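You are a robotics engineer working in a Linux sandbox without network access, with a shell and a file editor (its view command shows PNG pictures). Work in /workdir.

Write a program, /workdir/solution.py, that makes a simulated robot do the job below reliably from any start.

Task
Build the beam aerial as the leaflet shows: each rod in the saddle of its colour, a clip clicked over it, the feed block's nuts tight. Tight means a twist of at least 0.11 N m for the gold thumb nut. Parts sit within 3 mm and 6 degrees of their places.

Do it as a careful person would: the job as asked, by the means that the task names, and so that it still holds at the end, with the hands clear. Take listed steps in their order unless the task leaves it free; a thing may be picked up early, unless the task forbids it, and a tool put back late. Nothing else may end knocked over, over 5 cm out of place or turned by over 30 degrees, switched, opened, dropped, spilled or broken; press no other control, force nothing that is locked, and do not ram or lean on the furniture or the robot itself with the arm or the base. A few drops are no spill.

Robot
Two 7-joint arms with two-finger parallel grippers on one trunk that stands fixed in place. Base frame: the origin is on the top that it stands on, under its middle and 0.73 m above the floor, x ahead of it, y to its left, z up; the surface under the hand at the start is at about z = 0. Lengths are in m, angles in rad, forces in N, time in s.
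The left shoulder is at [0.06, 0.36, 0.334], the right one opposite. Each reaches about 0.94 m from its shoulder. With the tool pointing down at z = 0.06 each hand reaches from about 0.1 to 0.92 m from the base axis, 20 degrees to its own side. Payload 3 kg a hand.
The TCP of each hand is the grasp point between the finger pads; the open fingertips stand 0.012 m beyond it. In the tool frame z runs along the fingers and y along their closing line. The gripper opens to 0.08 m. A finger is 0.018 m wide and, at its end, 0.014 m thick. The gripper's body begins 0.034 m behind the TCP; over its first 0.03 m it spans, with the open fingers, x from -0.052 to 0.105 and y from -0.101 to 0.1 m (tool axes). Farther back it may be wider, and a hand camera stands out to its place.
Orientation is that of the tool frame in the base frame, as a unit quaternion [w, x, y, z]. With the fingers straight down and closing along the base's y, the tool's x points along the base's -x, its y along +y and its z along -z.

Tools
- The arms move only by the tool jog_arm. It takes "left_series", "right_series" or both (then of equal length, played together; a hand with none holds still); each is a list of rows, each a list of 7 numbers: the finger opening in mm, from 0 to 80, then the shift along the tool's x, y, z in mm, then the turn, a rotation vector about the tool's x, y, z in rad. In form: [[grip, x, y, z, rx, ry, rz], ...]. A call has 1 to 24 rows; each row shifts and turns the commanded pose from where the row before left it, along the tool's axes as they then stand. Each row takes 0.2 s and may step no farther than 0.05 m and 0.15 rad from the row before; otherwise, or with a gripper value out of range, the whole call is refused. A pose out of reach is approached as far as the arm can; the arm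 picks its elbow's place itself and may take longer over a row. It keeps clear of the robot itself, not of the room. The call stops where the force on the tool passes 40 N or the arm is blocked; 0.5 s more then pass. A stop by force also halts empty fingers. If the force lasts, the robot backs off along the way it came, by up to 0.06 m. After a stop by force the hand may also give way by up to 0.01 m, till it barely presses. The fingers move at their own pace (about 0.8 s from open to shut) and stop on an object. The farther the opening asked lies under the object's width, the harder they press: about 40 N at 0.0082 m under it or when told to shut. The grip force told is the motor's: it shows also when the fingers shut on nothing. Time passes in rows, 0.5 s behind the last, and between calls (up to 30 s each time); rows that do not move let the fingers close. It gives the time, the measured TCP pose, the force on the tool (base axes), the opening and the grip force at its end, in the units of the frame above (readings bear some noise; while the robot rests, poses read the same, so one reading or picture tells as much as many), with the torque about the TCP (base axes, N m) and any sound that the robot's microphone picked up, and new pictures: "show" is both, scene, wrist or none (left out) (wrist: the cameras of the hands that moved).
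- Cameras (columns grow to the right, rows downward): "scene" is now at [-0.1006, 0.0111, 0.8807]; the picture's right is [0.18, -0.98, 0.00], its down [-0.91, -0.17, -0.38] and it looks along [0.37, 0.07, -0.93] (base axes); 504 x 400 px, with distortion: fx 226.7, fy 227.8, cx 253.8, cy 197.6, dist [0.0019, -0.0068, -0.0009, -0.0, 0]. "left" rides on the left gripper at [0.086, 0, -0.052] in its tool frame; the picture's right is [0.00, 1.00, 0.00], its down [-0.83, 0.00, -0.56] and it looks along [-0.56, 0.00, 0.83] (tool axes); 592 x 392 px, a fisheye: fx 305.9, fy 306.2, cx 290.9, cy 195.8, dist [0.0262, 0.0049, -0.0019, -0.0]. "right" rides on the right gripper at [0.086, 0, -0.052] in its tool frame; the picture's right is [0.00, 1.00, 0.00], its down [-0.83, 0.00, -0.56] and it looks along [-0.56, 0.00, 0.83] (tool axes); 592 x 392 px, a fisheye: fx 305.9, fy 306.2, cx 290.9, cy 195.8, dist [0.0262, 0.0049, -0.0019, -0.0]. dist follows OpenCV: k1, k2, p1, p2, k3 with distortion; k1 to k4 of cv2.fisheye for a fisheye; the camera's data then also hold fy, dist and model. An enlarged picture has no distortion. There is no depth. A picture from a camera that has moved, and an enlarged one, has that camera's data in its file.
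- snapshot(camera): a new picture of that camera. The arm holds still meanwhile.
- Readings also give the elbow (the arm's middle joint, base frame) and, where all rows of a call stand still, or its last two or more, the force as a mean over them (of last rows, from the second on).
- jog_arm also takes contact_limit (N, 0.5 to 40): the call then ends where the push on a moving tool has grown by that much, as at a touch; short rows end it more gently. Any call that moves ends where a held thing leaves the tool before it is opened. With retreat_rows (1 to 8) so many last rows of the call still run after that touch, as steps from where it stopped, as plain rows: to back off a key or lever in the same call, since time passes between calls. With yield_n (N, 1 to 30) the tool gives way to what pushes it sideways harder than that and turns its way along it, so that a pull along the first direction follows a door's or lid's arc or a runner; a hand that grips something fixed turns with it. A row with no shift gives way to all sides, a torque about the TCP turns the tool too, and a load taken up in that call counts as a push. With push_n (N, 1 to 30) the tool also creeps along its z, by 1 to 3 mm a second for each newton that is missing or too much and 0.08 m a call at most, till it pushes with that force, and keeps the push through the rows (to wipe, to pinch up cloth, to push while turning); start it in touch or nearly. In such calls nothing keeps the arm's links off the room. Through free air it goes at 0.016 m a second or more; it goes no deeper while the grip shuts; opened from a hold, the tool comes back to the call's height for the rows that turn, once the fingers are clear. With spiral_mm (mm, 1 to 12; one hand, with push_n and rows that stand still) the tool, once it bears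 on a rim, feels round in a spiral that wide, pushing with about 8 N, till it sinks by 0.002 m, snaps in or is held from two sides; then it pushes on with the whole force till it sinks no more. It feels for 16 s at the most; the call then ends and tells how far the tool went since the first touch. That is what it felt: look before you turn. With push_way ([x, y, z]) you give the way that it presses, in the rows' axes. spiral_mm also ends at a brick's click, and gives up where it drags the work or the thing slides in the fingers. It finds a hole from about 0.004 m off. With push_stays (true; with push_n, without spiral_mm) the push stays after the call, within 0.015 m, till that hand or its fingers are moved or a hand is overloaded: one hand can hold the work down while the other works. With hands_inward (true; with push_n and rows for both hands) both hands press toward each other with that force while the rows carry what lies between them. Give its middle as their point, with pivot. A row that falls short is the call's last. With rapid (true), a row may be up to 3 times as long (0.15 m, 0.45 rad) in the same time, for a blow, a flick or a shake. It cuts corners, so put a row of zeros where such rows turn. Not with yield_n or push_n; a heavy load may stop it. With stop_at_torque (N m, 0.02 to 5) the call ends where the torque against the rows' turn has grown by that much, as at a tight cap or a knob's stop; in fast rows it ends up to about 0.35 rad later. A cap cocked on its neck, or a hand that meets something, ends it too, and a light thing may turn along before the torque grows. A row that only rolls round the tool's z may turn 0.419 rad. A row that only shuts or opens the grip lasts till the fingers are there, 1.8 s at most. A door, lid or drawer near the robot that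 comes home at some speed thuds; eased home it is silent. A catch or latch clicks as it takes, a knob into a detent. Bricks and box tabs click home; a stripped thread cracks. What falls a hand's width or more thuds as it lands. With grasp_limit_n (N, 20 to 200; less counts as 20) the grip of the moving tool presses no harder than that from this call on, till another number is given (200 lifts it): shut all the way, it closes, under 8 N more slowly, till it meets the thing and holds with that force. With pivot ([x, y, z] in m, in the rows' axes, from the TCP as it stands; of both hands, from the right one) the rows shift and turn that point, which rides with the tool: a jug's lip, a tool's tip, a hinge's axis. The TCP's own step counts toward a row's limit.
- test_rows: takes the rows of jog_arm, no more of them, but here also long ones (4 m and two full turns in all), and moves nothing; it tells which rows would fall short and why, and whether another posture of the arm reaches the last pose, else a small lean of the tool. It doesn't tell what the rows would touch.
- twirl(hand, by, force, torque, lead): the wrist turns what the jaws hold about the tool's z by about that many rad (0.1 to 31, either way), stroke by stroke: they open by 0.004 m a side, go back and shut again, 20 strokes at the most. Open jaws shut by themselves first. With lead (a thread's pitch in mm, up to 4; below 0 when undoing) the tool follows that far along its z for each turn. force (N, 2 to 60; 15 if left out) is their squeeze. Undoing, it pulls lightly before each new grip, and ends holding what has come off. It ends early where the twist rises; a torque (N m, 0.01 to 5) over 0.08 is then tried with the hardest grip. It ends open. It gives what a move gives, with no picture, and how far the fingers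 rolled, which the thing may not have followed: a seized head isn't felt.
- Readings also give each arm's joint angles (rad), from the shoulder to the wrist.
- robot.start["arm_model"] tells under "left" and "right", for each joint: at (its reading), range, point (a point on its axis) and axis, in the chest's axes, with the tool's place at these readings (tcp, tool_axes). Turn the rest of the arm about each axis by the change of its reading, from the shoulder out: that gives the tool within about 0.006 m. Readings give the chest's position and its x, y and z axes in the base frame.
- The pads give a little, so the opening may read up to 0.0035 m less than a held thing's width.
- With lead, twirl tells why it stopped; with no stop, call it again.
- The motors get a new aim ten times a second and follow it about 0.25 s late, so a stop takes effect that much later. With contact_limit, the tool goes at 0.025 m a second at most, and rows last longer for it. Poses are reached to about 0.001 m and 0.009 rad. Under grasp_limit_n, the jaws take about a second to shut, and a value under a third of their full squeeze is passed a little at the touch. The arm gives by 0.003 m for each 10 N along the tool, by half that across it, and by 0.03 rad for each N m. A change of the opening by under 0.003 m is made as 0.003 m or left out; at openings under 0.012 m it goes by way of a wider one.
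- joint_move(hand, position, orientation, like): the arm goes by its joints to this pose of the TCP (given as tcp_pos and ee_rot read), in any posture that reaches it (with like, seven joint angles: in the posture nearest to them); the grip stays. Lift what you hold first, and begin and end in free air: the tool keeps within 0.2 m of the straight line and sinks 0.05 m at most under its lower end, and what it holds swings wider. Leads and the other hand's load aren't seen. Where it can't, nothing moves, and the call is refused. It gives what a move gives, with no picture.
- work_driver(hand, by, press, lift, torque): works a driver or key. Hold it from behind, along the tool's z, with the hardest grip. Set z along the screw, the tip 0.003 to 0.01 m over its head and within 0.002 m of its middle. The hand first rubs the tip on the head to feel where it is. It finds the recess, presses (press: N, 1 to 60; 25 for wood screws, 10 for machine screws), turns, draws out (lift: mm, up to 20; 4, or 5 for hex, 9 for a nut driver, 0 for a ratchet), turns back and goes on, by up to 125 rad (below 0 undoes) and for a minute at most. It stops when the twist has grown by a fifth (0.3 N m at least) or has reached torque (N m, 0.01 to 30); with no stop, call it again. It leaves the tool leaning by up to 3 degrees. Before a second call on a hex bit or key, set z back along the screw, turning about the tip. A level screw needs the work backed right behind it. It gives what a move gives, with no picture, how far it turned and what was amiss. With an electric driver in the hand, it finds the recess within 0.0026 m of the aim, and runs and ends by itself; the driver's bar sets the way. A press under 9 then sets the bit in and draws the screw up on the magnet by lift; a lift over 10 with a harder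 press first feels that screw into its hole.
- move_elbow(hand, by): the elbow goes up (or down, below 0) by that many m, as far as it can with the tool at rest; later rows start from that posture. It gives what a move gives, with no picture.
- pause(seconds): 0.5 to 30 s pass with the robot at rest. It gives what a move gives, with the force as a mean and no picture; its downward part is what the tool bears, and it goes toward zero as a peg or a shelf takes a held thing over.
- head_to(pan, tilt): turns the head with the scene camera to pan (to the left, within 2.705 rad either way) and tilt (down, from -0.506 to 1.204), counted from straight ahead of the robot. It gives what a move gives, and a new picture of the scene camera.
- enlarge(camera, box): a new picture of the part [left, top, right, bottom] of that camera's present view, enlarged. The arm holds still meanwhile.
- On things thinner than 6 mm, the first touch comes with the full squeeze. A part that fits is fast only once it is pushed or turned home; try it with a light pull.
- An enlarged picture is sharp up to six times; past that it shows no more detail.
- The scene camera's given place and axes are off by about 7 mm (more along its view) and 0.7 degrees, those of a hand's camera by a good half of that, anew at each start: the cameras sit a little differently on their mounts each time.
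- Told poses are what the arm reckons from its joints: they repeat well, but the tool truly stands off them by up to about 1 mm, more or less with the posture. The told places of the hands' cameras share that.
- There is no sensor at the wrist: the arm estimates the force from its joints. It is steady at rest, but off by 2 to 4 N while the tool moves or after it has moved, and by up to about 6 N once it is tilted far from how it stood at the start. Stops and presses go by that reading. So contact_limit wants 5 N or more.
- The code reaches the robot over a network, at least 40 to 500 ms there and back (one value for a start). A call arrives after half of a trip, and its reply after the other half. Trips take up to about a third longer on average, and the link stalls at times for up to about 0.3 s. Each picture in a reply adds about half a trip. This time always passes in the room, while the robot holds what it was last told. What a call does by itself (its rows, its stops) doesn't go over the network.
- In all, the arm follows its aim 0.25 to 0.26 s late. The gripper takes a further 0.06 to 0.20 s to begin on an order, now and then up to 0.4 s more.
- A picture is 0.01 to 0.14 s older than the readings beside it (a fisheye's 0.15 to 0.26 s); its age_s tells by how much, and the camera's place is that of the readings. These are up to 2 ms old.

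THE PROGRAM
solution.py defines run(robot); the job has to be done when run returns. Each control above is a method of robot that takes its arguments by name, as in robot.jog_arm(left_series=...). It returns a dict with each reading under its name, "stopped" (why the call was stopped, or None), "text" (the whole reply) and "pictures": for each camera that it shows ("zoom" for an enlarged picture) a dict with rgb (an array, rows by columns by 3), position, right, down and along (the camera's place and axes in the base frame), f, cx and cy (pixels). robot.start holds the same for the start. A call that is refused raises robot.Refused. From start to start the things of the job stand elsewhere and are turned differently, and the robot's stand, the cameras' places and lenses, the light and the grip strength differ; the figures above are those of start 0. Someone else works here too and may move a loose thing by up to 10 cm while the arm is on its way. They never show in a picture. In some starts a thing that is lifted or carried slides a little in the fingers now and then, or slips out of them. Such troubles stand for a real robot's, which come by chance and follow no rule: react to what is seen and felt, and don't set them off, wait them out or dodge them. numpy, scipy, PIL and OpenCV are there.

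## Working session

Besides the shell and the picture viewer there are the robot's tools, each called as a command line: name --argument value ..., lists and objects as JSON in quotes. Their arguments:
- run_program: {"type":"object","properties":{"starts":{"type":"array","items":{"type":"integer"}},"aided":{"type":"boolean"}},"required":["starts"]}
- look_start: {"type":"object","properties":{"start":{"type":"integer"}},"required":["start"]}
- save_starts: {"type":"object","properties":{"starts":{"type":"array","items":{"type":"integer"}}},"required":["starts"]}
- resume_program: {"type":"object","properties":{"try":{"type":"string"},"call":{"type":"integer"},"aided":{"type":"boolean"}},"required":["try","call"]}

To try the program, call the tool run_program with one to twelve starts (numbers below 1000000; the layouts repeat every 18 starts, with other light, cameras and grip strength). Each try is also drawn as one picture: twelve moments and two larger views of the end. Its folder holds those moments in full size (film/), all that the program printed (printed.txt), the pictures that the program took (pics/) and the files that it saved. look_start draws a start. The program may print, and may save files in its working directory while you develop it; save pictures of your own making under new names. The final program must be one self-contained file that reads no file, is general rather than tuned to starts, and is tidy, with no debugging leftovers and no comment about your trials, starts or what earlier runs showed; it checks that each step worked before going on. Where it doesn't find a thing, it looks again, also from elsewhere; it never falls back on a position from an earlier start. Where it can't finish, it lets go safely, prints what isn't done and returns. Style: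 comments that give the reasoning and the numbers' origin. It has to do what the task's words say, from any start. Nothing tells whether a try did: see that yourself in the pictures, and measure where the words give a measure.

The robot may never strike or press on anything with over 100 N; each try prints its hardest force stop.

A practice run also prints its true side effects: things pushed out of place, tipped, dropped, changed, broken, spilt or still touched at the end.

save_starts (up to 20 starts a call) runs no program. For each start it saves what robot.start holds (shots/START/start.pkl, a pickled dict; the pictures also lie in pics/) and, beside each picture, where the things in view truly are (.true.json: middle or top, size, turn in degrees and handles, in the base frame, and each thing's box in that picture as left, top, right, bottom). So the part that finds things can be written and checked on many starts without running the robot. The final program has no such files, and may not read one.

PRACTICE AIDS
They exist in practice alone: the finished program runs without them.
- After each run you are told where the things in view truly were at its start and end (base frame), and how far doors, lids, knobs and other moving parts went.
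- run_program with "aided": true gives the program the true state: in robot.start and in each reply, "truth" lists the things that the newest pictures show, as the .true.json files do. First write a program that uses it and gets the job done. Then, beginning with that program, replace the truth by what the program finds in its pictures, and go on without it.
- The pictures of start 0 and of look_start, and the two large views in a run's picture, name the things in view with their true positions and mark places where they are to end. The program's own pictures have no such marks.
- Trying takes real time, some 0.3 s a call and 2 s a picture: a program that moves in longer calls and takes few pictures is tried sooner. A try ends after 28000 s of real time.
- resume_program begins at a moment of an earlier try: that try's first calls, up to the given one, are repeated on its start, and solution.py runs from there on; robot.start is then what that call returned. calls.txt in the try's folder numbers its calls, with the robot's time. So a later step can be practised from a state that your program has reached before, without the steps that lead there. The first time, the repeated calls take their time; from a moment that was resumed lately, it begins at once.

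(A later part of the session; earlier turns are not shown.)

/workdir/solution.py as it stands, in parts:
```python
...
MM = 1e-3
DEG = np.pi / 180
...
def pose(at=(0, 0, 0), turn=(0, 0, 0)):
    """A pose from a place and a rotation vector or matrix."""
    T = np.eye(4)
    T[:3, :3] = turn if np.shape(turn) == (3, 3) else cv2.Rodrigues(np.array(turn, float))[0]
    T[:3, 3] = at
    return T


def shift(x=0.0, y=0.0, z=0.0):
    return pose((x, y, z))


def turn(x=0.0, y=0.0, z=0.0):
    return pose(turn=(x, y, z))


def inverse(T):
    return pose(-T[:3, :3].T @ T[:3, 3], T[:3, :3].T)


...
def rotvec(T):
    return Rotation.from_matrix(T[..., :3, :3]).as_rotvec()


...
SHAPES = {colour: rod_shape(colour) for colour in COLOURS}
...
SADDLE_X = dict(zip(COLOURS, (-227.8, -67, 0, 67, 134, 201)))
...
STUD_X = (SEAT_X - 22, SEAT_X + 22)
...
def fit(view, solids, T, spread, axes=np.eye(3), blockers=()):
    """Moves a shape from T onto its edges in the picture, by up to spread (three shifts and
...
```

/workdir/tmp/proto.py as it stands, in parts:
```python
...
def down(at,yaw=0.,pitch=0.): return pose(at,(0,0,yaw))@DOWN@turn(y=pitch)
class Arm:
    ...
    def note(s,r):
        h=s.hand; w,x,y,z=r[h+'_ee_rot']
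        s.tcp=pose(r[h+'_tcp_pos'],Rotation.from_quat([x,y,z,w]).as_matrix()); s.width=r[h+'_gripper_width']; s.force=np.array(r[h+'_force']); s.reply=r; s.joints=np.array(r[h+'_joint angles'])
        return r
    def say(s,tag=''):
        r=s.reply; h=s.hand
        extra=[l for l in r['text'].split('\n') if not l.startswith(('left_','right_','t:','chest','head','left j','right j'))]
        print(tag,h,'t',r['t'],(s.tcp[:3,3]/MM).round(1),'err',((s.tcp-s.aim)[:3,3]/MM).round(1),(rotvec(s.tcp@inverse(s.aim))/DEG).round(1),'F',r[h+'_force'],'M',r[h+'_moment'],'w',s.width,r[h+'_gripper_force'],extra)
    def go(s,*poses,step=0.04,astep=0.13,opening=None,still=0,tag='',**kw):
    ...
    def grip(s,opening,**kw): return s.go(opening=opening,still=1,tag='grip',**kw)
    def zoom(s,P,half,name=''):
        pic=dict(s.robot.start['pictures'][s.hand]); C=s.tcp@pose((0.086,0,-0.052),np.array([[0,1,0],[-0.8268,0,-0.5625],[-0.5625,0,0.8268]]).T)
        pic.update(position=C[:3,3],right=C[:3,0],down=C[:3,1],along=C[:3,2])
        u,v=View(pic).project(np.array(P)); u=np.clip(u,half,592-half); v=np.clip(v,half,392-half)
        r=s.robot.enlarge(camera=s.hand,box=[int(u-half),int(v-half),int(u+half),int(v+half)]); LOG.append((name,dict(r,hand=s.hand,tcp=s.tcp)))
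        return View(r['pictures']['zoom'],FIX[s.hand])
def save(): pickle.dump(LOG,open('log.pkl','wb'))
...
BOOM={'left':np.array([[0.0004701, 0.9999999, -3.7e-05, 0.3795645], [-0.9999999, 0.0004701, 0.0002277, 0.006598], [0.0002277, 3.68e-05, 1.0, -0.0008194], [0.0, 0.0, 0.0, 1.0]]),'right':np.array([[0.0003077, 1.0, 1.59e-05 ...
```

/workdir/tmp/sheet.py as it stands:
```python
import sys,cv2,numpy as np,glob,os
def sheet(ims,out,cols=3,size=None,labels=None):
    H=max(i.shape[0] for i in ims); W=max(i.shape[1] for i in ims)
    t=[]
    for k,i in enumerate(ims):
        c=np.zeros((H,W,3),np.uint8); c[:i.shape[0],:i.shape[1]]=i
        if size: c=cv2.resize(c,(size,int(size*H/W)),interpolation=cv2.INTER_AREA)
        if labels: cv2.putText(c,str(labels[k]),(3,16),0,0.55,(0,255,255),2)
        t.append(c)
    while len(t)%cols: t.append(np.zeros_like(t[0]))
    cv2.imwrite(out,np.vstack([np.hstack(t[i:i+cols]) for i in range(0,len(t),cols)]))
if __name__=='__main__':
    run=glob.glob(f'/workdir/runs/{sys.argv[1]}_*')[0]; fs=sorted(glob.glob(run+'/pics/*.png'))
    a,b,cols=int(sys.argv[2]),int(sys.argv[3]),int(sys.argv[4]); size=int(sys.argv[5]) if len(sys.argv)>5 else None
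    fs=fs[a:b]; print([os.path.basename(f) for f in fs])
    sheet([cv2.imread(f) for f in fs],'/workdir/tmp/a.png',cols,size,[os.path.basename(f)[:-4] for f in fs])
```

run_program --starts '[0]'

```text
start 0: the program ran to its end; ended at 153 s after 35 calls; force stops 0; side effects: none; picture: runs/008_start0/film.png
truly, at the start (base frame, m): red aerial rod middle [0.312, 0.351, 0.007], turned 81.0 degrees; orange aerial rod middle [0.364, -0.305, 0.007], turned -81.0 degrees; yellow aerial rod middle [0.112, -0.225, 0.007], turned 120.0 degrees; green aerial rod middle [0.412, 0.516, 0.007], turned -46.0 degrees; blue aerial rod middle [0.201, -0.074, 0.007], turned 104.0 degrees; purple aerial rod middle [0.336, 0.187, 0.007], turned -174.0 degrees; black feed block middle [0.436, 0.117, 0.007], turned -23.0 degrees; white saddle clip middle [0.452, 0.314, 0.008], turned -174.0 degrees; white saddle clip middle [0.355, -0.019, 0.008], turned -165.0 degrees; white saddle clip middle [0.227, 0.127, 0.008], turned -116.0 degrees; white saddle clip middle [0.504, -0.056, 0.008], turned -102.0 degrees; white saddle clip middle [0.267, -0.224, 0.008], turned -121.0 degrees; white saddle clip middle [0.266, -0.014, 0.008], turned -164.0 degrees; gold thumb nut middle [0.347, -0.065, 0.007], turned 148.0 degrees; gold thumb nut middle [0.246, 0.064, 0.007], turned 4.0 degrees; aerial leaflet middle [0.648, 0.03, 0.133], turned -92.0 degrees
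truly, at the end (base frame, m): red aerial rod middle [0.312, 0.351, 0.007], turned 81.0 degrees; orange aerial rod middle [0.364, -0.305, 0.007], turned -81.0 degrees; yellow aerial rod middle [0.112, -0.225, 0.007], turned 120.0 degrees; green aerial rod middle [0.412, 0.516, 0.007], turned -46.0 degrees; blue aerial rod middle [0.201, -0.074, 0.007], turned 104.0 degrees; purple aerial rod middle [0.336, 0.187, 0.007], turned -174.0 degrees; black feed block middle [0.38, 0.156, 0.059], turned 90.0 degrees; white saddle clip middle [0.452, 0.314, 0.008], turned -174.0 degrees; white saddle clip middle [0.355, -0.019, 0.008], turned -165.0 degrees; white saddle clip middle [0.227, 0.127, 0.008], turned -116.0 degrees; white saddle clip middle [0.504, -0.056, 0.008], turned -102.0 degrees; white saddle clip middle [0.267, -0.224, 0.008], turned -121.0 degrees; white saddle clip middle [0.266, -0.014, 0.008], turned -164.0 degrees; gold thumb nut middle [0.347, -0.065, 0.007], turned 148.0 degrees; gold thumb nut middle [0.38, 0.133, 0.074], turned 19.0 degrees; aerial leaflet middle [0.648, 0.03, 0.133], turned -92.0 degrees
77043834 [ 0.25550456 -0.88293685  0.30784219]
 left t 43.7 [380.1 132.5  94.4] err [-0.4 -0.4 -0.4] [ 0.   0.  -0.1] F [0.4, 0.2, 0.5] M [0.07, 0.04, -0.06] w 0.0169 40.4 []
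 left t 45.6 [379.6 133.1  86.1] err [-0.9  0.2  5.3] [ 0.   0.  -0.1] F [-0.6, 0.8, 1.7] M [-0.11, 0.06, -0.04] w 0.0169 40.3 ["stopped in row 6 (left hand): the force on the tool changed by as much as was asked; the commanded pose now lies on the row's line, as far along as the tool got"]
left to go [-0.86600594  0.17591917  5.34071544]
twirl left t 65.7 [380.1 133.3  85.1] err [0. 0. 0.] [0. 0. 0.] F [0.5, 1.5, 0.5] M [0.03, 0.18, -0.04] w 0.0284 0.0 ['fingers rolled: 6.301', 'strokes: 3']
nut [-2.09150678e-03 -4.77862932e-02  3.97623722e+00] tool [-0.36600594  0.37591917  4.34071544]
twirl left t 93.9 [379.8 133.1  84.4] err [0. 0. 0.] [0. 0. 0.] F [0.0, 0.7, -0.1] M [-0.12, 0.08, -0.06] w 0.0264 0.1 ['fingers rolled: 6.301', 'strokes: 4']
nut [-0.01985517 -0.17456199  3.602152  ] tool [-0.66600594  0.17591917  3.64071544]
twirl left t 122.7 [380.2 133.1  83.6] err [0. 0. 0.] [0. 0. 0.] F [0.6, 0.4, -1.0] M [0.03, 0.15, -0.07] w 0.0264 0.0 ['fingers rolled: 6.301', 'strokes: 4']
nut [-0.02239894 -0.10161805  2.81533757] tool [-0.26600594  0.17591917  2.84071544]
twirl left t 151.3 [380.  133.1  82.9] err [0. 0. 0.] [0. 0. 0.] F [-0.6, 2.3, -1.2] M [-0.02, -0.07, -0.05] w 0.0264 0.1 ['fingers rolled: 6.301', 'strokes: 4']
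nut [-0.05112665 -0.12125706  1.95848489] tool [-0.46600594  0.17591917  2.14071544]
t: 151.3
left_tcp_pos: [0.38, 0.1331, 0.0829]
left_ee_rot: [0.009, 0.999, -0.037, -0.002]
left_force: [-0.6, 2.3, -1.2]
left_mean force: [-0.78, 2.4, -1.3]
left_moment: [-0.02, -0.07, -0.05]
left_gripper_width: 0.0264
left_gripper_force: 0.1
left_joint angles: [-0.258, 0.188, 0.773, 2.733, -0.408, 0.291, -2.316]
left_elbow: [0.1878, 0.3339, 0.633]
right_tcp_pos: [0.3502, -0.3998, 0.3502]
right_ee_rot: [0.0, 0.0, 1.0, 0.001]
right_force: [1.5, -1.3, -0.2]
right_mean force: [1.54, -1.36, -0.19]
right_moment: [0.22, 0.29, 0.13]
right_gripper_width: 0.0801
right_gripper_force: 0.1
right_joint angles: [0.244, -0.906, -0.326, 2.749, -0.265, 1.281, 0.115]
right_elbow: [-0.1278, -0.4341, 0.5909]
chest position: [0.0001, -0.0, 0.3339]
chest axes: [[1.0, 0.0, 0.0], [0.0, 1.0, 0.0], [0.0, 0.0, 1.0]]
head pan, tilt: [0.185, 1.182]
fingers rolled: 6.301
strokes: 4
free left t 153.0 [380.1 133.5 153.2] err [0.1 0.4 0.3] [-0.  -0.1  0. ] F [0.8, 2.0, -0.6] M [-0.02, 0.19, -0.33] w 0.0264 0.0 []
```

```bash
cd /workdir; cat runs/008*/printed.txt | cut -c1-420; python3 tmp/sheet.py 008 3 20 4 450
```

```text
free right t 3.6 [ 350.  -399.   350.3] err [0.  1.  0.3] [ 0.2 -0.   0.1] F [1.0, 1.4, -0.4] M [-0.13, 0.16, 0.13] w 0.0801 0.1 []
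free left t 7.2 [456.3 108.1 105.4] err [-0.2 -0.1  0.4] [ 0.1 -0.1  0. ] F [-0.6, 0.0, 0.5] M [0.1, 0.1, -0.24] w 0.044 0.1 []
 left t 12.3 [456.4 108.5  18. ] err [-0.1  0.3  3. ] [0.2 0.2 0.2] F [0.9, 0.4, 0.6] M [0.08, 0.21, -0.09] w 0.044 0.1 ["stopped in row 10 (left hand): the force on the tool changed by as much as was asked; the commanded pose now lies on the row's line, as far along as the tool got"]
grip left t 14.0 [456.3 108.5  18. ] err [-0.1  0.   0. ] [0. 0. 0.] F [0.7, 0.4, 0.2] M [0.09, 0.18, -0.09] w 0.0275 40.1 []
 left t 15.4 [456.6 108.1  18.4] err [-29.9  -0.1   0.4] [-0.3  0.2  0.2] F [0.6, 0.4, 0.5] M [0.09, 0.16, -0.06] w 0.0275 40.7 ["stopped in row 3 (left hand): the force on the tool changed by as much as was asked; the commanded pose now lies on the row's line, as far along as the tool got"]
 left t 16.6 [457.1 107.9  18.5] err [-49.4  -0.3   0.5] [ -0.2  -0.2 -22.8] F [0.1, -0.7, 1.1] M [0.06, 0.15, -0.15] w 0.0275 39.4 ["stopped in row 2 (left hand): the force on the tool changed by as much as was asked; the commanded pose now lies on the row's line, as far along as the tool got"]
free left t 18.0 [456.8 108.3 107.7] err [-0.3  0.4 -0.8] [-0.1  0.  -0. ] F [0.9, -0.5, -0.4] M [0.04, 0.16, -0.19] w 0.0275 39.5 []
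free left t 21.9 [379.3 176.8 106.7] err [-0.2  0.8  0.6] [ 0.1  0.4 -0.2] F [0.5, -1.0, -2.2] M [0.4, -0.13, -0.16] w 0.0275 39.6 []
held 0.8745079088248136 [1.95698218 0.77727763 3.20529844] [ 0.09359508 -0.02672449  0.1250119 ]
 left t 23.6 [381.1 178.1  98.6] err [0.9 0.1 0.3] [-0.4  0.2  0. ] F [1.1, -0.3, -1.4] M [0.06, 0.09, 0.0] w 0.0275 40.1 []
 left t 27.2 [380.5 178.1  70. ] err [0.3 0.1 2.7] [0.1 0.2 0. ] F [-1.0, 1.9, 2.3] M [-0.13, 0.06, 0.07] w 0.0275 39.4 ["stopped in row 11 (left hand): the force on the tool changed by as much as was asked; the commanded pose now lies on the row's line, as far along as the tool got"]
left to go [0.27536208 0.12182018 0.6655116 ]
grip left t 28.3 [380.6 178.1  69.9] err [ 0.1  0.  -0.1] [0. 0. 0.] F [-0.3, 1.2, 1.6] M [-0.14, 0.07, 0.09] w 0.0436 0.0 []
free left t 29.7 [380.5 178.  139.8] err [-0.1 -0.1 -0.1] [0. 0. 0.] F [-0.6, 0.9, -0.6] M [0.07, -0.05, -0.1] w 0.0436 0.0 []
free left t 33.3 [246.2  63.1 114.5] err [-0.1 -0.7 -1. ] [ 0.  -0.3  0. ] F [0.7, -0.5, 0.9] M [0.11, 0.24, -0.14] w 0.0337 0.1 []
[0.24488604 0.06331595 0.0065    ] 0.6710291481163257
 left t 38.5 [245.6  63.5  15.3] err [ 0.7  0.2 -0.2] [-0.1 -0.2  0.3] F [-0.5, -1.3, -1.1] M [0.23, 0.05, 0.05] w 0.0337 0.1 []
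grip left t 39.9 [245.5  63.6  15.2] err [ 0.6  0.3 -0.3] [-0.1 -0.2  0.2] F [-0.8, -1.1, -1.2] M [0.23, 0.04, 0.05] w 0.0169 40.1 []
free left t 42.0 [380.8 132.2 105.1] err [ 0.6  0.2 -0.4] [ 0.   0.  -0.1] F [0.5, -1.4, 0.7] M [0.09, 0.04, -0.02] w 0.0169 40.0 []
held 0.8257093677043834 [ 0.25550456 -0.88293685  0.30784219]
 left t 43.7 [380.1 132.5  94.4] err [-0.4 -0.4 -0.4] [ 0.   0.  -0.1] F [0.4, 0.2, 0.5] M [0.07, 0.04, -0.06] w 0.0169 40.4 []
 left t 45.6 [379.6 133.1  86.1] err [-0.9  0.2  5.3] [ 0.   0.  -0.1] F [-0.6, 0.8, 1.7] M [-0.11, 0.06, -0.04] w 0.0169 40.3 ["stopped in row 6 (left hand): the force on the tool changed by as much as was asked; the commanded pose now lies on the row's line, as far along as the tool got"]
left to go [-0.86600594  0.17591917  5.34071544]
twirl left t 65.7 [380.1 133.3  85.1] err [0. 0. 0.] [0. 0. 0.] F [0.5, 1.5, 0.5] M [0.03, 0.18, -0.04] w 0.0284 0.0 ['fingers rolled: 6.301', 'strokes: 3']
nut [-2.09150678e-03 -4.77862932e-02  3.97623722e+00] tool [-0.36600594  0.37591917  4.34071544]
twirl left t 93.9 [379.8 133.1  84.4] err [0. 0. 0.] [0. 0. 0.] F [0.0, 0.7, -0.1] M [-0.12, 0.08, -0.06] w 0.0264 0.1 ['fingers rolled: 6.301', 'strokes: 4']
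nut [-0.01985517 -0.17456199  3.602152  ] tool [-0.66600594  0.17591917  3.64071544]
twirl left t 122.7 [380.2 133.1  83.6] err [0. 0. 0.] [0. 0. 0.] F [0.6, 0.4, -1.0] M [0.03, 0.15, -0.07] w 0.0264 0.0 ['fingers rolled: 6.301', 'strokes: 4']
nut [-0.02239894 -0.10161805  2.81533757] tool [-0.26600594  0.17591917  2.84071544]
twirl left t 151.3 [380.  133.1  82.9] err [0. 0. 0.] [0. 0. 0.] F [-0.6, 2.3, -1.2] M [-0.02, -0.07, -0.05] w 0.0264 0.1 ['fingers rolled: 6.301', 'strokes: 4']
nut [-0.05112665 -0.12125706  1.95848489] tool [-0.46600594  0.17591917  2.14071544]
t: 151.3
left_tcp_pos: [0.38, 0.1331, 0.0829]
left_ee_rot: [0.009, 0.999, -0.037, -0.002]
left_force: [-0.6, 2.3, -1.2]
left_mean force: [-0.78, 2.4, -1.3]
left_moment: [-0.02, -0.07, -0.05]
left_gripper_width: 0.0264
left_gripper_force: 0.1
left_joint angles: [-0.258, 0.188, 0.773, 2.733, -0.408, 0.291, -2.316]
left_elbow: [0.1878, 0.3339, 0.633]
right_tcp_pos: [0.3502, -0.3998, 0.3502]
right_ee_rot: [0.0, 0.0, 1.0, 0.001]
right_force: [1.5, -1.3, -0.2]
right_mean force: [1.54, -1.36, -0.19]
right_moment: [0.22, 0.29, 0.13]
right_gripper_width: 0.0801
right_gripper_force: 0.1
right_joint angles: [0.244, -0.906, -0.326, 2.749, -0.265, 1.281, 0.115]
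right_elbow: [-0.1278, -0.4341, 0.5909]
chest position: [0.0001, -0.0, 0.3339]
chest axes: [[1.0, 0.0, 0.0], [0.0, 1.0, 0.0], [0.0, 0.0, 1.0]]
head pan, tilt: [0.185, 1.182]
fingers rolled: 6.301
strokes: 4
free left t 153.0 [380.1 133.5 153.2] err [0.1 0.4 0.3] [-0.  -0.1  0. ] F [0.8, 2.0, -0.6] M [-0.02, 0.19, -0.33] w 0.0264 0.0 []
['004_zoom.png', '013_zoom.png', '016_zoom.png', '021_zoom.png', '023_zoom.png', '028_zoom.png', '032_zoom.png', '035_zoom.png', '038_zoom.png', '041_zoom.png', '044_zoom.png', '046_zoom.png']
```

View /workdir/tmp/a.png

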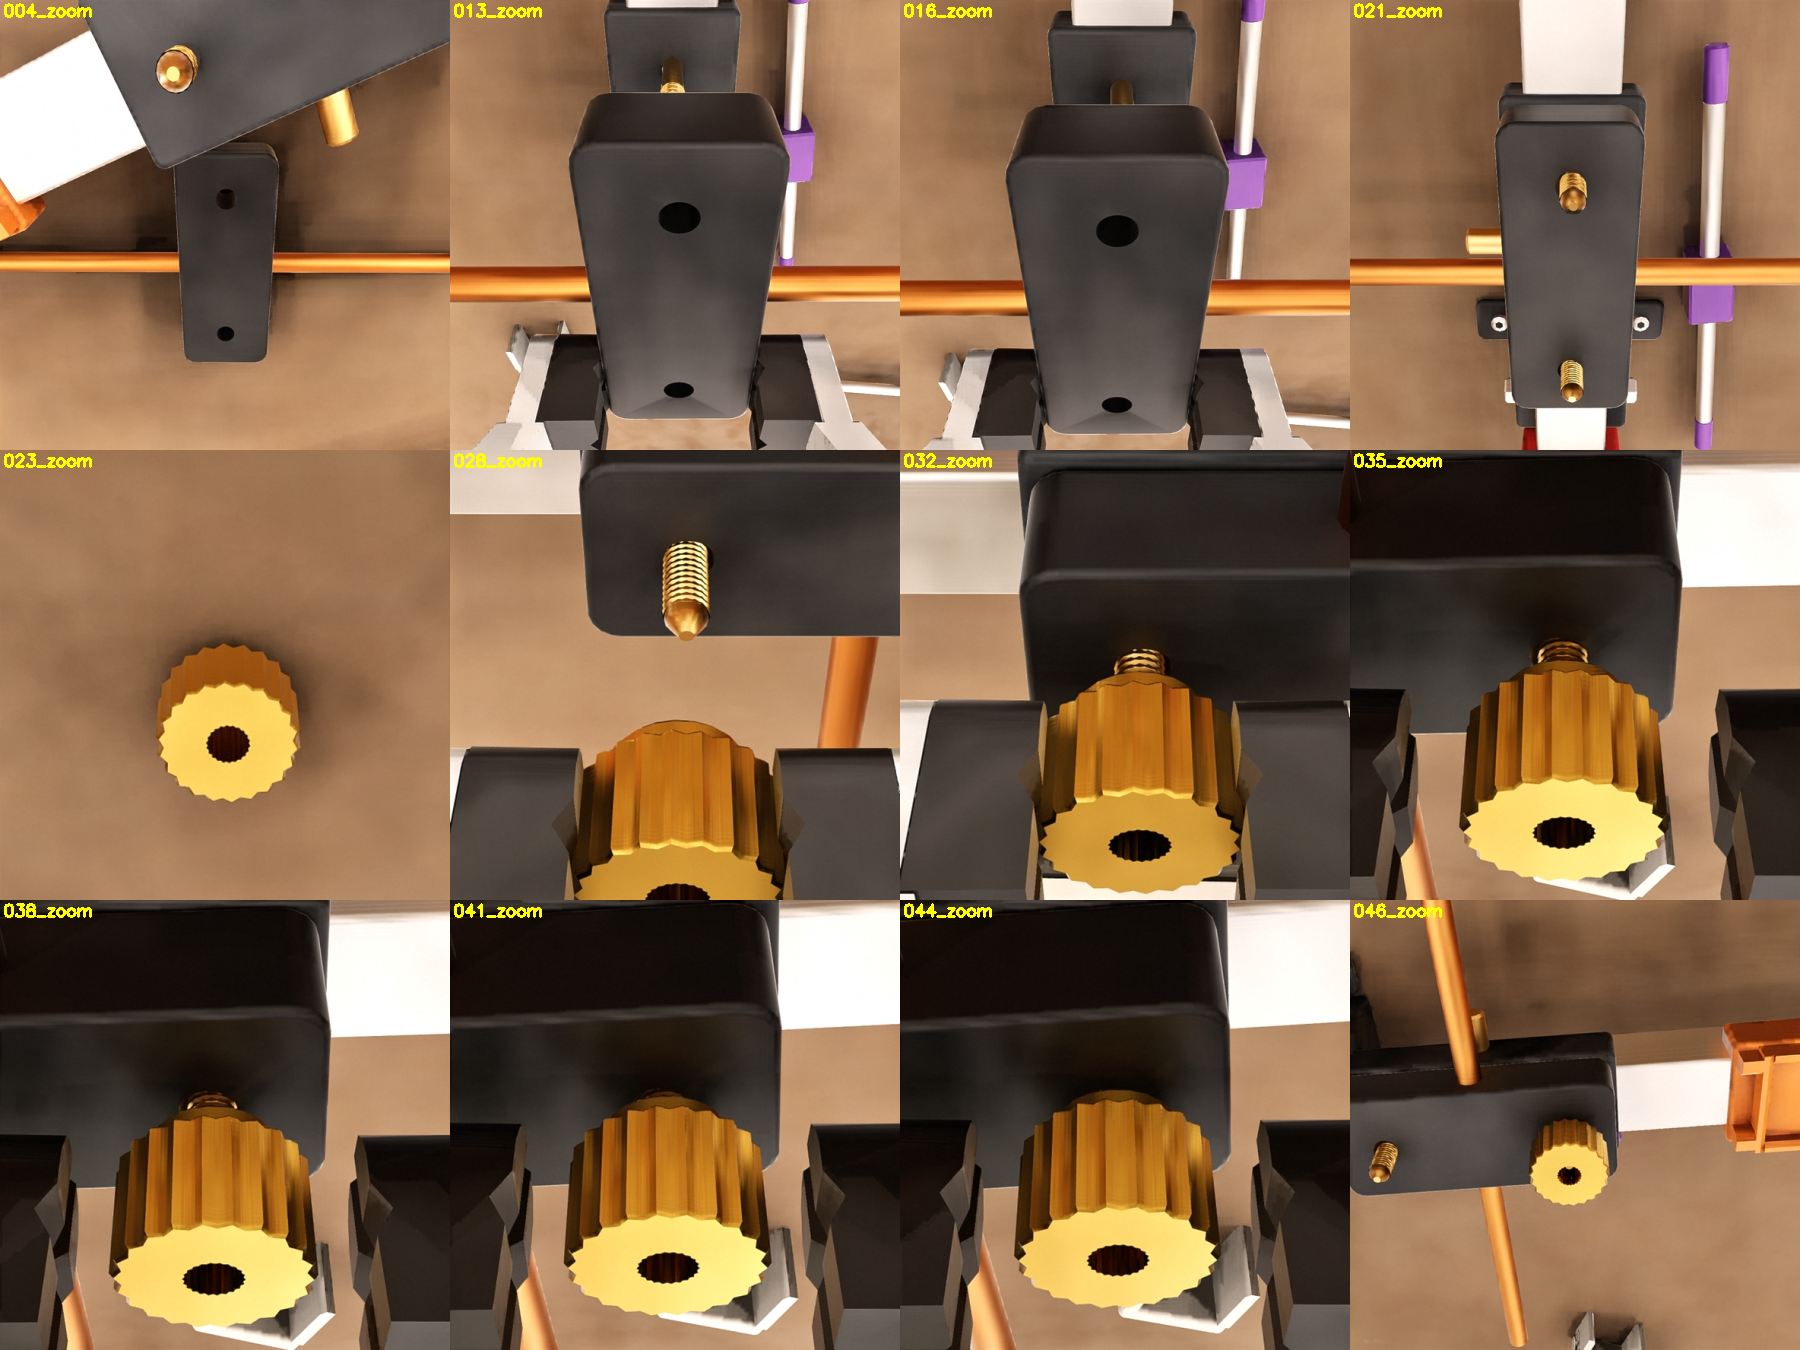

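```bash
cd /workdir; tail -8 runs/008*/calls.txt | cut -c1-200
cat > tmp/e2.py <<'E'
def run(robot):
    try: main(robot)
    finally: save()
def main(robot):
    L,R=Arm(robot,'left'),Arm(robot,'right')
    a=L; B=BOOM['left']
    goal=B@shift(STUD_X[1]*MM,0,0.066+0.0065)@turn(z=np.pi/2)
    def strokes(a,goal,n):
        for k in range(n):
            lo,hi=-3.64774+0.15,2.07694-0.15
            sign=-1 if a.hand=='left' else 1
            j=a.joints[6]; back=(j-hi if sign<0 else lo-j); span=hi-lo
            m=int(np.ceil(abs(back)/0.41)); 
            r=a.note(robot.jog_arm(**{a.hand+'_series':[[26,0,0,0,0,0,0]]+[[26,0,0,0,0,0,back/m]]*m})); a.say('back'); print(a.joints)
            m=int(np.ceil(span/0.41))
            r=a.note(robot.jog_arm(**{a.hand+'_series':[[0,0,0,0,0,0,0]]+[[0,0,0,0.8*span/2/np.pi/m,0,0,span/m]]*m},grasp_limit_n=20,stop_at_torque=0.1)); a.say('fwd'); print(a.joints)
            if r['stopped']: break
        a.aim=a.tcp
    strokes(a,goal,4)
    v=a.zoom(goal[:3,3]+[0,0,0.005],60,'twirled')
    r=a.note(robot.twirl(hand='left',by=12,force=15,torque=0.16,lead=0.8)); a.aim=a.tcp; a.opening=round(a.width/MM); a.say('twirl')
    v=a.zoom(goal[:3,3]+[0,0,0.005],60,'twirled')
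    print('nut',(fit(v,SHAPES['nut'],goal@shift(z=0.001),[0.5*MM,0.5*MM,3*MM,0,0,0])[0]-goal)[:3,3]/MM)
    r=a.note(robot.twirl(hand='left',by=1,force=15,torque=0.16,lead=0.8)); a.aim=a.tcp; a.opening=round(a.width/MM); a.say('twirl')
    v=a.zoom(goal[:3,3]+[0,0,0.005],60,'twirled')
    a.go(shift(z=0.07)@a.tcp,tag='free'); a.go(down((0.35,0.25,0.2),np.sign(a.joints[6])*1.5),down((0.35,0.4,0.3)),tag='free')
    # rod
    a=R; B=BOOM['right']
    P=pose((0.2015,-0.0745,0.007),(0,0,104*DEG)); G=P@down((0,0,0.0125),-np.pi/2)
    a.go(down((0.3,-0.15,0.25)),shift(z=0.09)@G,opening=30,tag='free')
    v=a.zoom(P[:3,3],130,'rod'); P,q=fit(v,SHAPES['blue'],P,[3*MM,3*MM,0,0,0,2*DEG]); print(P[:3,3],q); G=P@down((0,0,0.0125),-np.pi/2)
    a.go(shift(z=0.02)@G); a.go(G,step=0.01,contact_limit=8); H=inverse(a.tcp)@P; H[1,3]=0; a.grip(0,grasp_limit_n=200)
    goal=B@shift(SADDLE_X['blue']*MM,0,0.059)@turn(z=np.pi)
    a.go(shift(z=0.09)@G,shift(z=0.025)@goal@inverse(H),tag='free')
    v=a.zoom(goal[:3,3]+[0,0,0.015],80,'held')
    T,q=fit(v,SHAPES['blue'],a.tcp@H,[2*MM,1*MM,1*MM,1*DEG,2*DEG,1*DEG],a.tcp[:3,:3]); H2=inverse(a.tcp)@T
    print('held',q,(H2-H)[:3,3]/MM,rotvec(H2@inverse(H))/DEG)
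    T=goal@inverse(H2)
    a.go(shift(z=0.009)@T,step=0.005); a.zoom(goal[:3,3]+[0,0,0.005],60,'held')
    a.go(shift(z=-0.002)@T,step=0.002,contact_limit=6); print('left to go',(a.tcp-T)[:3,3]/MM)
    a.grip(30); a.go(shift(z=0.06)@a.tcp,tag='free'); a.zoom(goal[:3,3],60,'placed')
    # clip: stand it up, then press it on
    P=pose((0.2663,-0.0143,0.008),(0,0,15.6*DEG))@turn(x=-np.pi/2)
    flat=pose((0.2663,-0.0143,0.008),(0,0,15.6*DEG))
    G=flat@down((0,0,0.012),np.pi/2)
    a.go(shift(z=0.09)@G,opening=42,tag='free'); a.zoom(P[:3,3],60,'clip')
    a.go(shift(z=0.02)@G); a.go(G,step=0.01,contact_limit=8); a.grip(0)
    spot=pose((0.22,-0.13,0.008),(0,0,-140*DEG+np.pi))
    print(robot.test_rows(right_series=[[0,0,0,-10,0,0,0]])['text'])
    a.go(shift(z=0.03)@G,shift(z=0.03)@spot@down((0,0,0.012),np.pi/2),tag='free'); a.go(shift(z=-0.001)@spot@down((0,0,0.012),np.pi/2),step=0.005,contact_limit=6); a.grip(42)
    a.go(shift(z=0.06)@a.tcp,tag='free'); P=spot@turn(x=-np.pi/2)
    v=a.zoom(P[:3,3],60,'clip'); P,q=fit(v,SHAPES['clip'],P,[3*MM,3*MM,0,0,0,4*DEG]); print(P[:3,3],q); spot=P@turn(x=np.pi/2)
    for pitch in (50*DEG,):
        G=spot@down((0,0.008,0.0095),np.pi/2,pitch); print('tool z',G[:3,2],'web',P[:3,2])
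        if G[:3,2]@P[:3,2]>0: G=spot@down((0,0.008,0.0095),-np.pi/2,pitch); print('other')
    a.go(shift(z=0.04)@G,tag='free'); print(a.joints); a.zoom(P[:3,3],80,'clip')
    a.go(G,step=0.008,contact_limit=8); H=inverse(a.tcp)@P; H[1,3]=0; a.grip(0); a.zoom(P[:3,3],60,'held')
    U=spot@shift(z=0.0023); U=U if (U@inverse(H))[:3,1]@G[:3,1]>0 else U@turn(z=np.pi)
    T=U@inverse(H); T=T@pose(H[:3,3])@turn(y=10*DEG)@pose(-H[:3,3])
    a.go(shift(z=0.04)@G,shift(z=0.03)@T,tag='free'); print(a.joints,T)
    a.go(shift(z=0.0005)@T,step=0.005,contact_limit=6); a.zoom(P[:3,3],60,'held'); a.grip(42); a.zoom(P[:3,3],60,'stood')
    a.go(shift(z=0.05)@a.tcp,shift(z=0.07)@U@down((0,0,0),np.pi/2 if (U@down((0,0,0),np.pi/2))[:3,1]@T[:3,1]>0 else -np.pi/2),tag='free')
    v=a.zoom(U[:3,3],60,'clip'); P,q=fit(v,SHAPES['clip'],U,[5*MM,5*MM,0,0,0,8*DEG]); print((P-U)[:3,3]/MM,q)
    G=P@down((0,0,0.0105),np.pi/2); G=G if G[:3,1]@T[:3,1]>0 else G@turn(z=np.pi)
    a.go(shift(z=0.02)@G); a.go(G,step=0.01,contact_limit=8); H=inverse(a.tcp)@P; H[1,3]=0; a.grip(0)
    goal=B@shift(SADDLE_X['blue']*MM,0,0.0623); goal=goal if (goal@inverse(H))[0,0]<0 else goal@turn(z=np.pi)
    a.go(shift(z=0.09)@G,shift(z=0.025)@goal@inverse(H),tag='free')
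    v=a.zoom(goal[:3,3]+[0,0,0.02],70,'held')
    T,q=fit(v,SHAPES['clip'],a.tcp@H,[2*MM,1*MM,1*MM,1*DEG,2*DEG,1*DEG],a.tcp[:3,:3]); H2=inverse(a.tcp)@T
    print('held',q,(H2-H)[:3,3]/MM,rotvec(H2@inverse(H))/DEG)
    T=goal@inverse(H2)
    a.go(shift(z=0.009)@T,step=0.005); a.zoom(goal[:3,3]+[0,0,0.005],60,'held')
    a.go(shift(z=-0.004)@T,step=0.002,contact_limit=6); print('left to go',(a.tcp-T)[:3,3]/MM); a.zoom(goal[:3,3]+[0,0,0.005],60,'held')
    for f in (8,15,25):
        a.go(still=8,push_n=f); print('left to go',(a.tcp-T)[:3,3]/MM)
    a.zoom(goal[:3,3]+[0,0,0.005],60,'held')
    a.go(shift(z=0.004)@a.tcp,step=0.001,contact_limit=30,still=2); print('left to go',(a.tcp-T)[:3,3]/MM)
    a.grip(42); a.go(shift(z=0.06)@a.tcp,tag='free'); a.zoom(goal[:3,3],60,'placed')
E
cat src/*.py tmp/proto.py tmp/e2.py > solution.py; (top -b -d 20 -n 25 -o %CPU | grep -A3 -E '^%Cpu|PID' | grep -v -E 'MiB|^$|--' > tmp/top.txt &)
```

```text
28 93.9 s twirl
29 94.1 s enlarge
30 122.7 s twirl
31 122.9 s enlarge
32 151.3 s twirl
33 151.5 s enlarge
34 153.0 s jog_arm
35 153.3 s enlarge
```

resume_program --try "008_start0" --call 32

```text
start 0: the program crashed; ended at 159 s after 2 calls; force stops 0; side effects: aerial nut1 is still touched; picture: runs/009_start0/film.png
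truly, at the start (base frame, m): red aerial rod middle [0.312, 0.351, 0.007], turned 81.0 degrees; orange aerial rod middle [0.364, -0.305, 0.007], turned -81.0 degrees; yellow aerial rod middle [0.112, -0.225, 0.007], turned 120.0 degrees; green aerial rod middle [0.412, 0.516, 0.007], turned -46.0 degrees; blue aerial rod middle [0.201, -0.074, 0.007], turned 104.0 degrees; purple aerial rod middle [0.336, 0.187, 0.007], turned -174.0 degrees; black feed block middle [0.436, 0.117, 0.007], turned -23.0 degrees; white saddle clip middle [0.452, 0.314, 0.008], turned -174.0 degrees; white saddle clip middle [0.355, -0.019, 0.008], turned -165.0 degrees; white saddle clip middle [0.227, 0.127, 0.008], turned -116.0 degrees; white saddle clip middle [0.504, -0.056, 0.008], turned -102.0 degrees; white saddle clip middle [0.267, -0.224, 0.008], turned -121.0 degrees; white saddle clip middle [0.266, -0.014, 0.008], turned -164.0 degrees; gold thumb nut middle [0.347, -0.065, 0.007], turned 148.0 degrees; gold thumb nut middle [0.246, 0.064, 0.007], turned 4.0 degrees; aerial leaflet middle [0.648, 0.03, 0.133], turned -92.0 degrees
truly, at the end (base frame, m): red aerial rod middle [0.312, 0.351, 0.007], turned 81.0 degrees; orange aerial rod middle [0.364, -0.305, 0.007], turned -81.0 degrees; yellow aerial rod middle [0.112, -0.225, 0.007], turned 120.0 degrees; green aerial rod middle [0.412, 0.516, 0.007], turned -46.0 degrees; blue aerial rod middle [0.201, -0.074, 0.007], turned 104.0 degrees; purple aerial rod middle [0.336, 0.187, 0.007], turned -174.0 degrees; black feed block middle [0.38, 0.156, 0.059], turned 90.0 degrees; white saddle clip middle [0.452, 0.314, 0.008], turned -174.0 degrees; white saddle clip middle [0.355, -0.019, 0.008], turned -165.0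 degrees; white saddle clip middle [0.227, 0.127, 0.008], turned -116.0 degrees; white saddle clip middle [0.504, -0.056, 0.008], turned -102.0 degrees; white saddle clip middle [0.267, -0.224, 0.008], turned -121.0 degrees; white saddle clip middle [0.266, -0.014, 0.008], turned -164.0 degrees; gold thumb nut middle [0.347, -0.065, 0.007], turned 148.0 degrees; gold thumb nut middle [0.38, 0.133, 0.074], turned -179.0 degrees; aerial leaflet middle [0.648, 0.03, 0.133], turned -92.0 degrees
back left t 154.4 [379.9 133.5  83. ] err [-0.1  0.1  0.2] [  -0.2   -2.1 -116.5] F [0.8, -0.2, 0.6] M [0.07, 0.2, -0.11] w 0.0264 0.0 []
[ 4.940e-01  1.240e-01  1.150e-01  2.749e+00 -2.000e-03  2.620e-01
  1.642e+00]
fwd left t 158.7 [380.1 133.4  82.8] err [0.1 0.  0. ] [ 0.2  0.7 40. ] F [1.2, 0.6, 1.6] M [0.06, 0.12, -0.22] w 0.0172 17.1 ['stopped in row 11 (left hand): the torque grew by the amount asked; the commanded pose is now the measured one']
[-0.084  0.159  0.627  2.74  -0.284  0.276 -1.709]
Traceback (most recent call last):
  File "solution.py", line 461, in run
    try: main(robot)
         ~~~~^^^^^^^
  File "solution.py", line 479, in main
    v=a.zoom(goal[:3,3]+[0,0,0.005],60,'twirled')
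  File "solution.py", line 452, in zoom
    pic=dict(s.robot.start['pictures'][s.hand]); C=s.tcp@pose((0.086,0,-0.052),np.array([[0,1,0],[-0.8268,0,-0.5625],[-0.5625,0,0.8268]]).T)
             ~~~~~~~~~~~~~~~~~~~~~~~~~^^^^^^^^
KeyError: 'left'
```

```bash
cd /workdir; cat runs/009*/printed.txt | cut -c1-400; head -30 tmp/top.txt; ls runs/009*/pics | grep png | tr '\n' ' '
```

```text
back left t 154.4 [379.9 133.5  83. ] err [-0.1  0.1  0.2] [  -0.2   -2.1 -116.5] F [0.8, -0.2, 0.6] M [0.07, 0.2, -0.11] w 0.0264 0.0 []
[ 4.940e-01  1.240e-01  1.150e-01  2.749e+00 -2.000e-03  2.620e-01
  1.642e+00]
fwd left t 158.7 [380.1 133.4  82.8] err [0.1 0.  0. ] [ 0.2  0.7 40. ] F [1.2, 0.6, 1.6] M [0.06, 0.12, -0.22] w 0.0172 17.1 ['stopped in row 11 (left hand): the torque grew by the amount asked; the commanded pose is now the measured one']
[-0.084  0.159  0.627  2.74  -0.284  0.276 -1.709]
Traceback (most recent call last):
  File "solution.py", line 461, in run
    try: main(robot)
         ~~~~^^^^^^^
  File "solution.py", line 479, in main
    v=a.zoom(goal[:3,3]+[0,0,0.005],60,'twirled')
  File "solution.py", line 452, in zoom
    pic=dict(s.robot.start['pictures'][s.hand]); C=s.tcp@pose((0.086,0,-0.052),np.array([[0,1,0],[-0.8268,0,-0.5625],[-0.5625,0,0.8268]]).T)
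             ~~~~~~~~~~~~~~~~~~~~~~~~~^^^^^^^^
KeyError: 'left'ls: cannot access 'runs/009*/pics': No such file or directory
```

resume_program --try "008_start0" --call 32

```text
start 0: the program ran to its end; ended at 314 s after 62 calls; force stops 0; side effects: none; picture: runs/010_start0/film.png
truly, at the start (base frame, m): red aerial rod middle [0.312, 0.351, 0.007], turned 81.0 degrees; orange aerial rod middle [0.364, -0.305, 0.007], turned -81.0 degrees; yellow aerial rod middle [0.112, -0.225, 0.007], turned 120.0 degrees; green aerial rod middle [0.412, 0.516, 0.007], turned -46.0 degrees; blue aerial rod middle [0.201, -0.074, 0.007], turned 104.0 degrees; purple aerial rod middle [0.336, 0.187, 0.007], turned -174.0 degrees; black feed block middle [0.436, 0.117, 0.007], turned -23.0 degrees; white saddle clip middle [0.452, 0.314, 0.008], turned -174.0 degrees; white saddle clip middle [0.355, -0.019, 0.008], turned -165.0 degrees; white saddle clip middle [0.227, 0.127, 0.008], turned -116.0 degrees; white saddle clip middle [0.504, -0.056, 0.008], turned -102.0 degrees; white saddle clip middle [0.267, -0.224, 0.008], turned -121.0 degrees; white saddle clip middle [0.266, -0.014, 0.008], turned -164.0 degrees; gold thumb nut middle [0.347, -0.065, 0.007], turned 148.0 degrees; gold thumb nut middle [0.246, 0.064, 0.007], turned 4.0 degrees; aerial leaflet middle [0.648, 0.03, 0.133], turned -92.0 degrees
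truly, at the end (base frame, m): red aerial rod middle [0.312, 0.351, 0.007], turned 81.0 degrees; orange aerial rod middle [0.364, -0.305, 0.007], turned -81.0 degrees; yellow aerial rod middle [0.112, -0.225, 0.007], turned 120.0 degrees; green aerial rod middle [0.412, 0.516, 0.007], turned -46.0 degrees; blue aerial rod middle [0.38, -0.126, 0.061], turned 93.0 degrees; purple aerial rod middle [0.336, 0.187, 0.007], turned -174.0 degrees; black feed block middle [0.38, 0.156, 0.059], turned 90.0 degrees; white saddle clip middle [0.452, 0.314, 0.008], turned -174.0 degrees; white saddle clip middle [0.355, -0.019, 0.008], turned -165.0 degrees; white saddle clip middle [0.227, 0.127, 0.008], turned -116.0 degrees; white saddle clip middle [0.504, -0.056, 0.008], turned -102.0 degrees; white saddle clip middle [0.267, -0.224, 0.008], turned -121.0 degrees; white saddle clip middle [0.38, -0.126, 0.062], turned 90.0 degrees; gold thumb nut middle [0.347, -0.065, 0.007], turned 148.0 degrees; gold thumb nut middle [0.38, 0.133, 0.072], turned -19.0 degrees; aerial leaflet middle [0.648, 0.03, 0.133], turned -92.0 degrees
se now lies on the row's line, as far along as the tool got"]
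grip right t 283.4 [ 224.1 -136.9   20.1] err [-0.1  0.   0. ] [0. 0. 0.] F [0.2, -1.3, 1.3] M [0.09, 0.01, 0.01] w 0.0425 0.0 []
free right t 287.5 [ 220.2 -130.    79.8] err [ 0.8 -0.2 -0.5] [-0.   0.3  0. ] F [0.9, -1.5, 1.3] M [0.04, 0.24, 0.01] w 0.0425 0.0 []
[ 2.09832548 -3.77803946  0.        ] 0.8688935049865473
 right t 288.9 [ 221.9 -133.1   40.7] err [ 0.4  0.5 -0.1] [ 0.3 -0.1  0.3] F [-0.8, 0.4, 0.6] M [-0.3, 0.26, 0.02] w 0.0425 0.0 []
 right t 290.5 [ 221.3 -133.4   20.4] err [-0.2  0.2 -0.4] [ 0.2 -0.1  0.3] F [-0.1, 0.1, 2.3] M [-0.26, 0.19, 0.07] w 0.0425 0.1 []
grip right t 291.8 [ 221.4 -133.6   20.4] err [-0.1 -0.  -0.4] [ 0.2 -0.1  0.3] F [0.0, 0.4, 2.2] M [-0.28, 0.2, 0.07] w 0.0264 40.1 []
free right t 296.8 [ 381.3 -126.3   98. ] err [0.3 0.5 0.3] [-0.1  0.1  0.3] F [-0.1, -1.4, 1.1] M [-0.01, -0.01, 0.06] w 0.0264 39.7 []
held 0.8128459293032443 [-1.14912168 -0.79113367  0.01459039] [-0.01947869  0.18577572 -0.20737442]
 right t 298.8 [ 380.  -125.4   82.3] err [0.2 0.6 0.6] [ 0.  -0.2  0.1] F [-1.0, -0.7, 1.7] M [0.05, 0.01, 0.06] w 0.0264 39.7 []
 right t 301.3 [ 379.9 -125.4   73.8] err [0.1 0.6 5.1] [ 0.  -0.2  0.1] F [0.3, -1.5, 2.1] M [-0.01, 0.18, 0.0] w 0.0264 39.9 ["stopped in row 7 (right hand): the force on the tool changed by as much as was asked; the commanded pose now lies on the row's line, as far along as the tool got"]
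left to go [0.08949699 0.62933252 1.05928308]
 right t 304.0 [ 380.1 -125.4   73.6] err [ 0.2  0.  -0.2] [0. 0. 0.] F [-1.1, -1.9, 7.8] M [-0.01, 0.22, -0.01] w 0.0264 40.1 []
left to go [0.28949699 0.62933252 0.85928308]
 right t 306.3 [ 380.1 -125.4   73.4] err [ 0.   0.  -0.2] [ 0.  -0.  -0.1] F [-3.7, -2.3, 16.9] M [-0.02, 0.24, -0.03] w 0.0264 40.6 []
left to go [0.28949699 0.62933252 0.65928308]
 right t 308.7 [ 379.9 -125.5   72.5] err [-0.2 -0.1 -0.9] [0.1 0.1 0.1] F [-6.2, -1.6, 26.0] M [-0.15, 0.3, 0.06] w 0.0264 39.8 ['heard: snap']
left to go [ 0.08949699  0.52933252 -0.24071692]
 right t 311.2 [ 379.8 -125.5   72.6] err [-0.1  0.  -3.9] [ 0.  -0.1  0. ] F [-2.3, -1.3, 13.7] M [-0.13, 0.29, 0.06] w 0.0264 39.5 []
left to go [-0.01050301  0.52933252 -0.14071692]
grip right t 312.7 [ 379.8 -125.5   72.5] err [-0.1  0.  -4. ] [-0.1 -0.1 -0. ] F [0.7, -0.4, 0.5] M [-0.12, 0.23, 0.02] w 0.0425 0.0 []
free right t 313.9 [ 379.6 -125.4  124.6] err [-0.2  0.1 -7.9] [0.1 0.  0. ] F [0.1, -1.2, 1.2] M [0.05, 0.13, 0.0] w 0.0425 0.1 []
```

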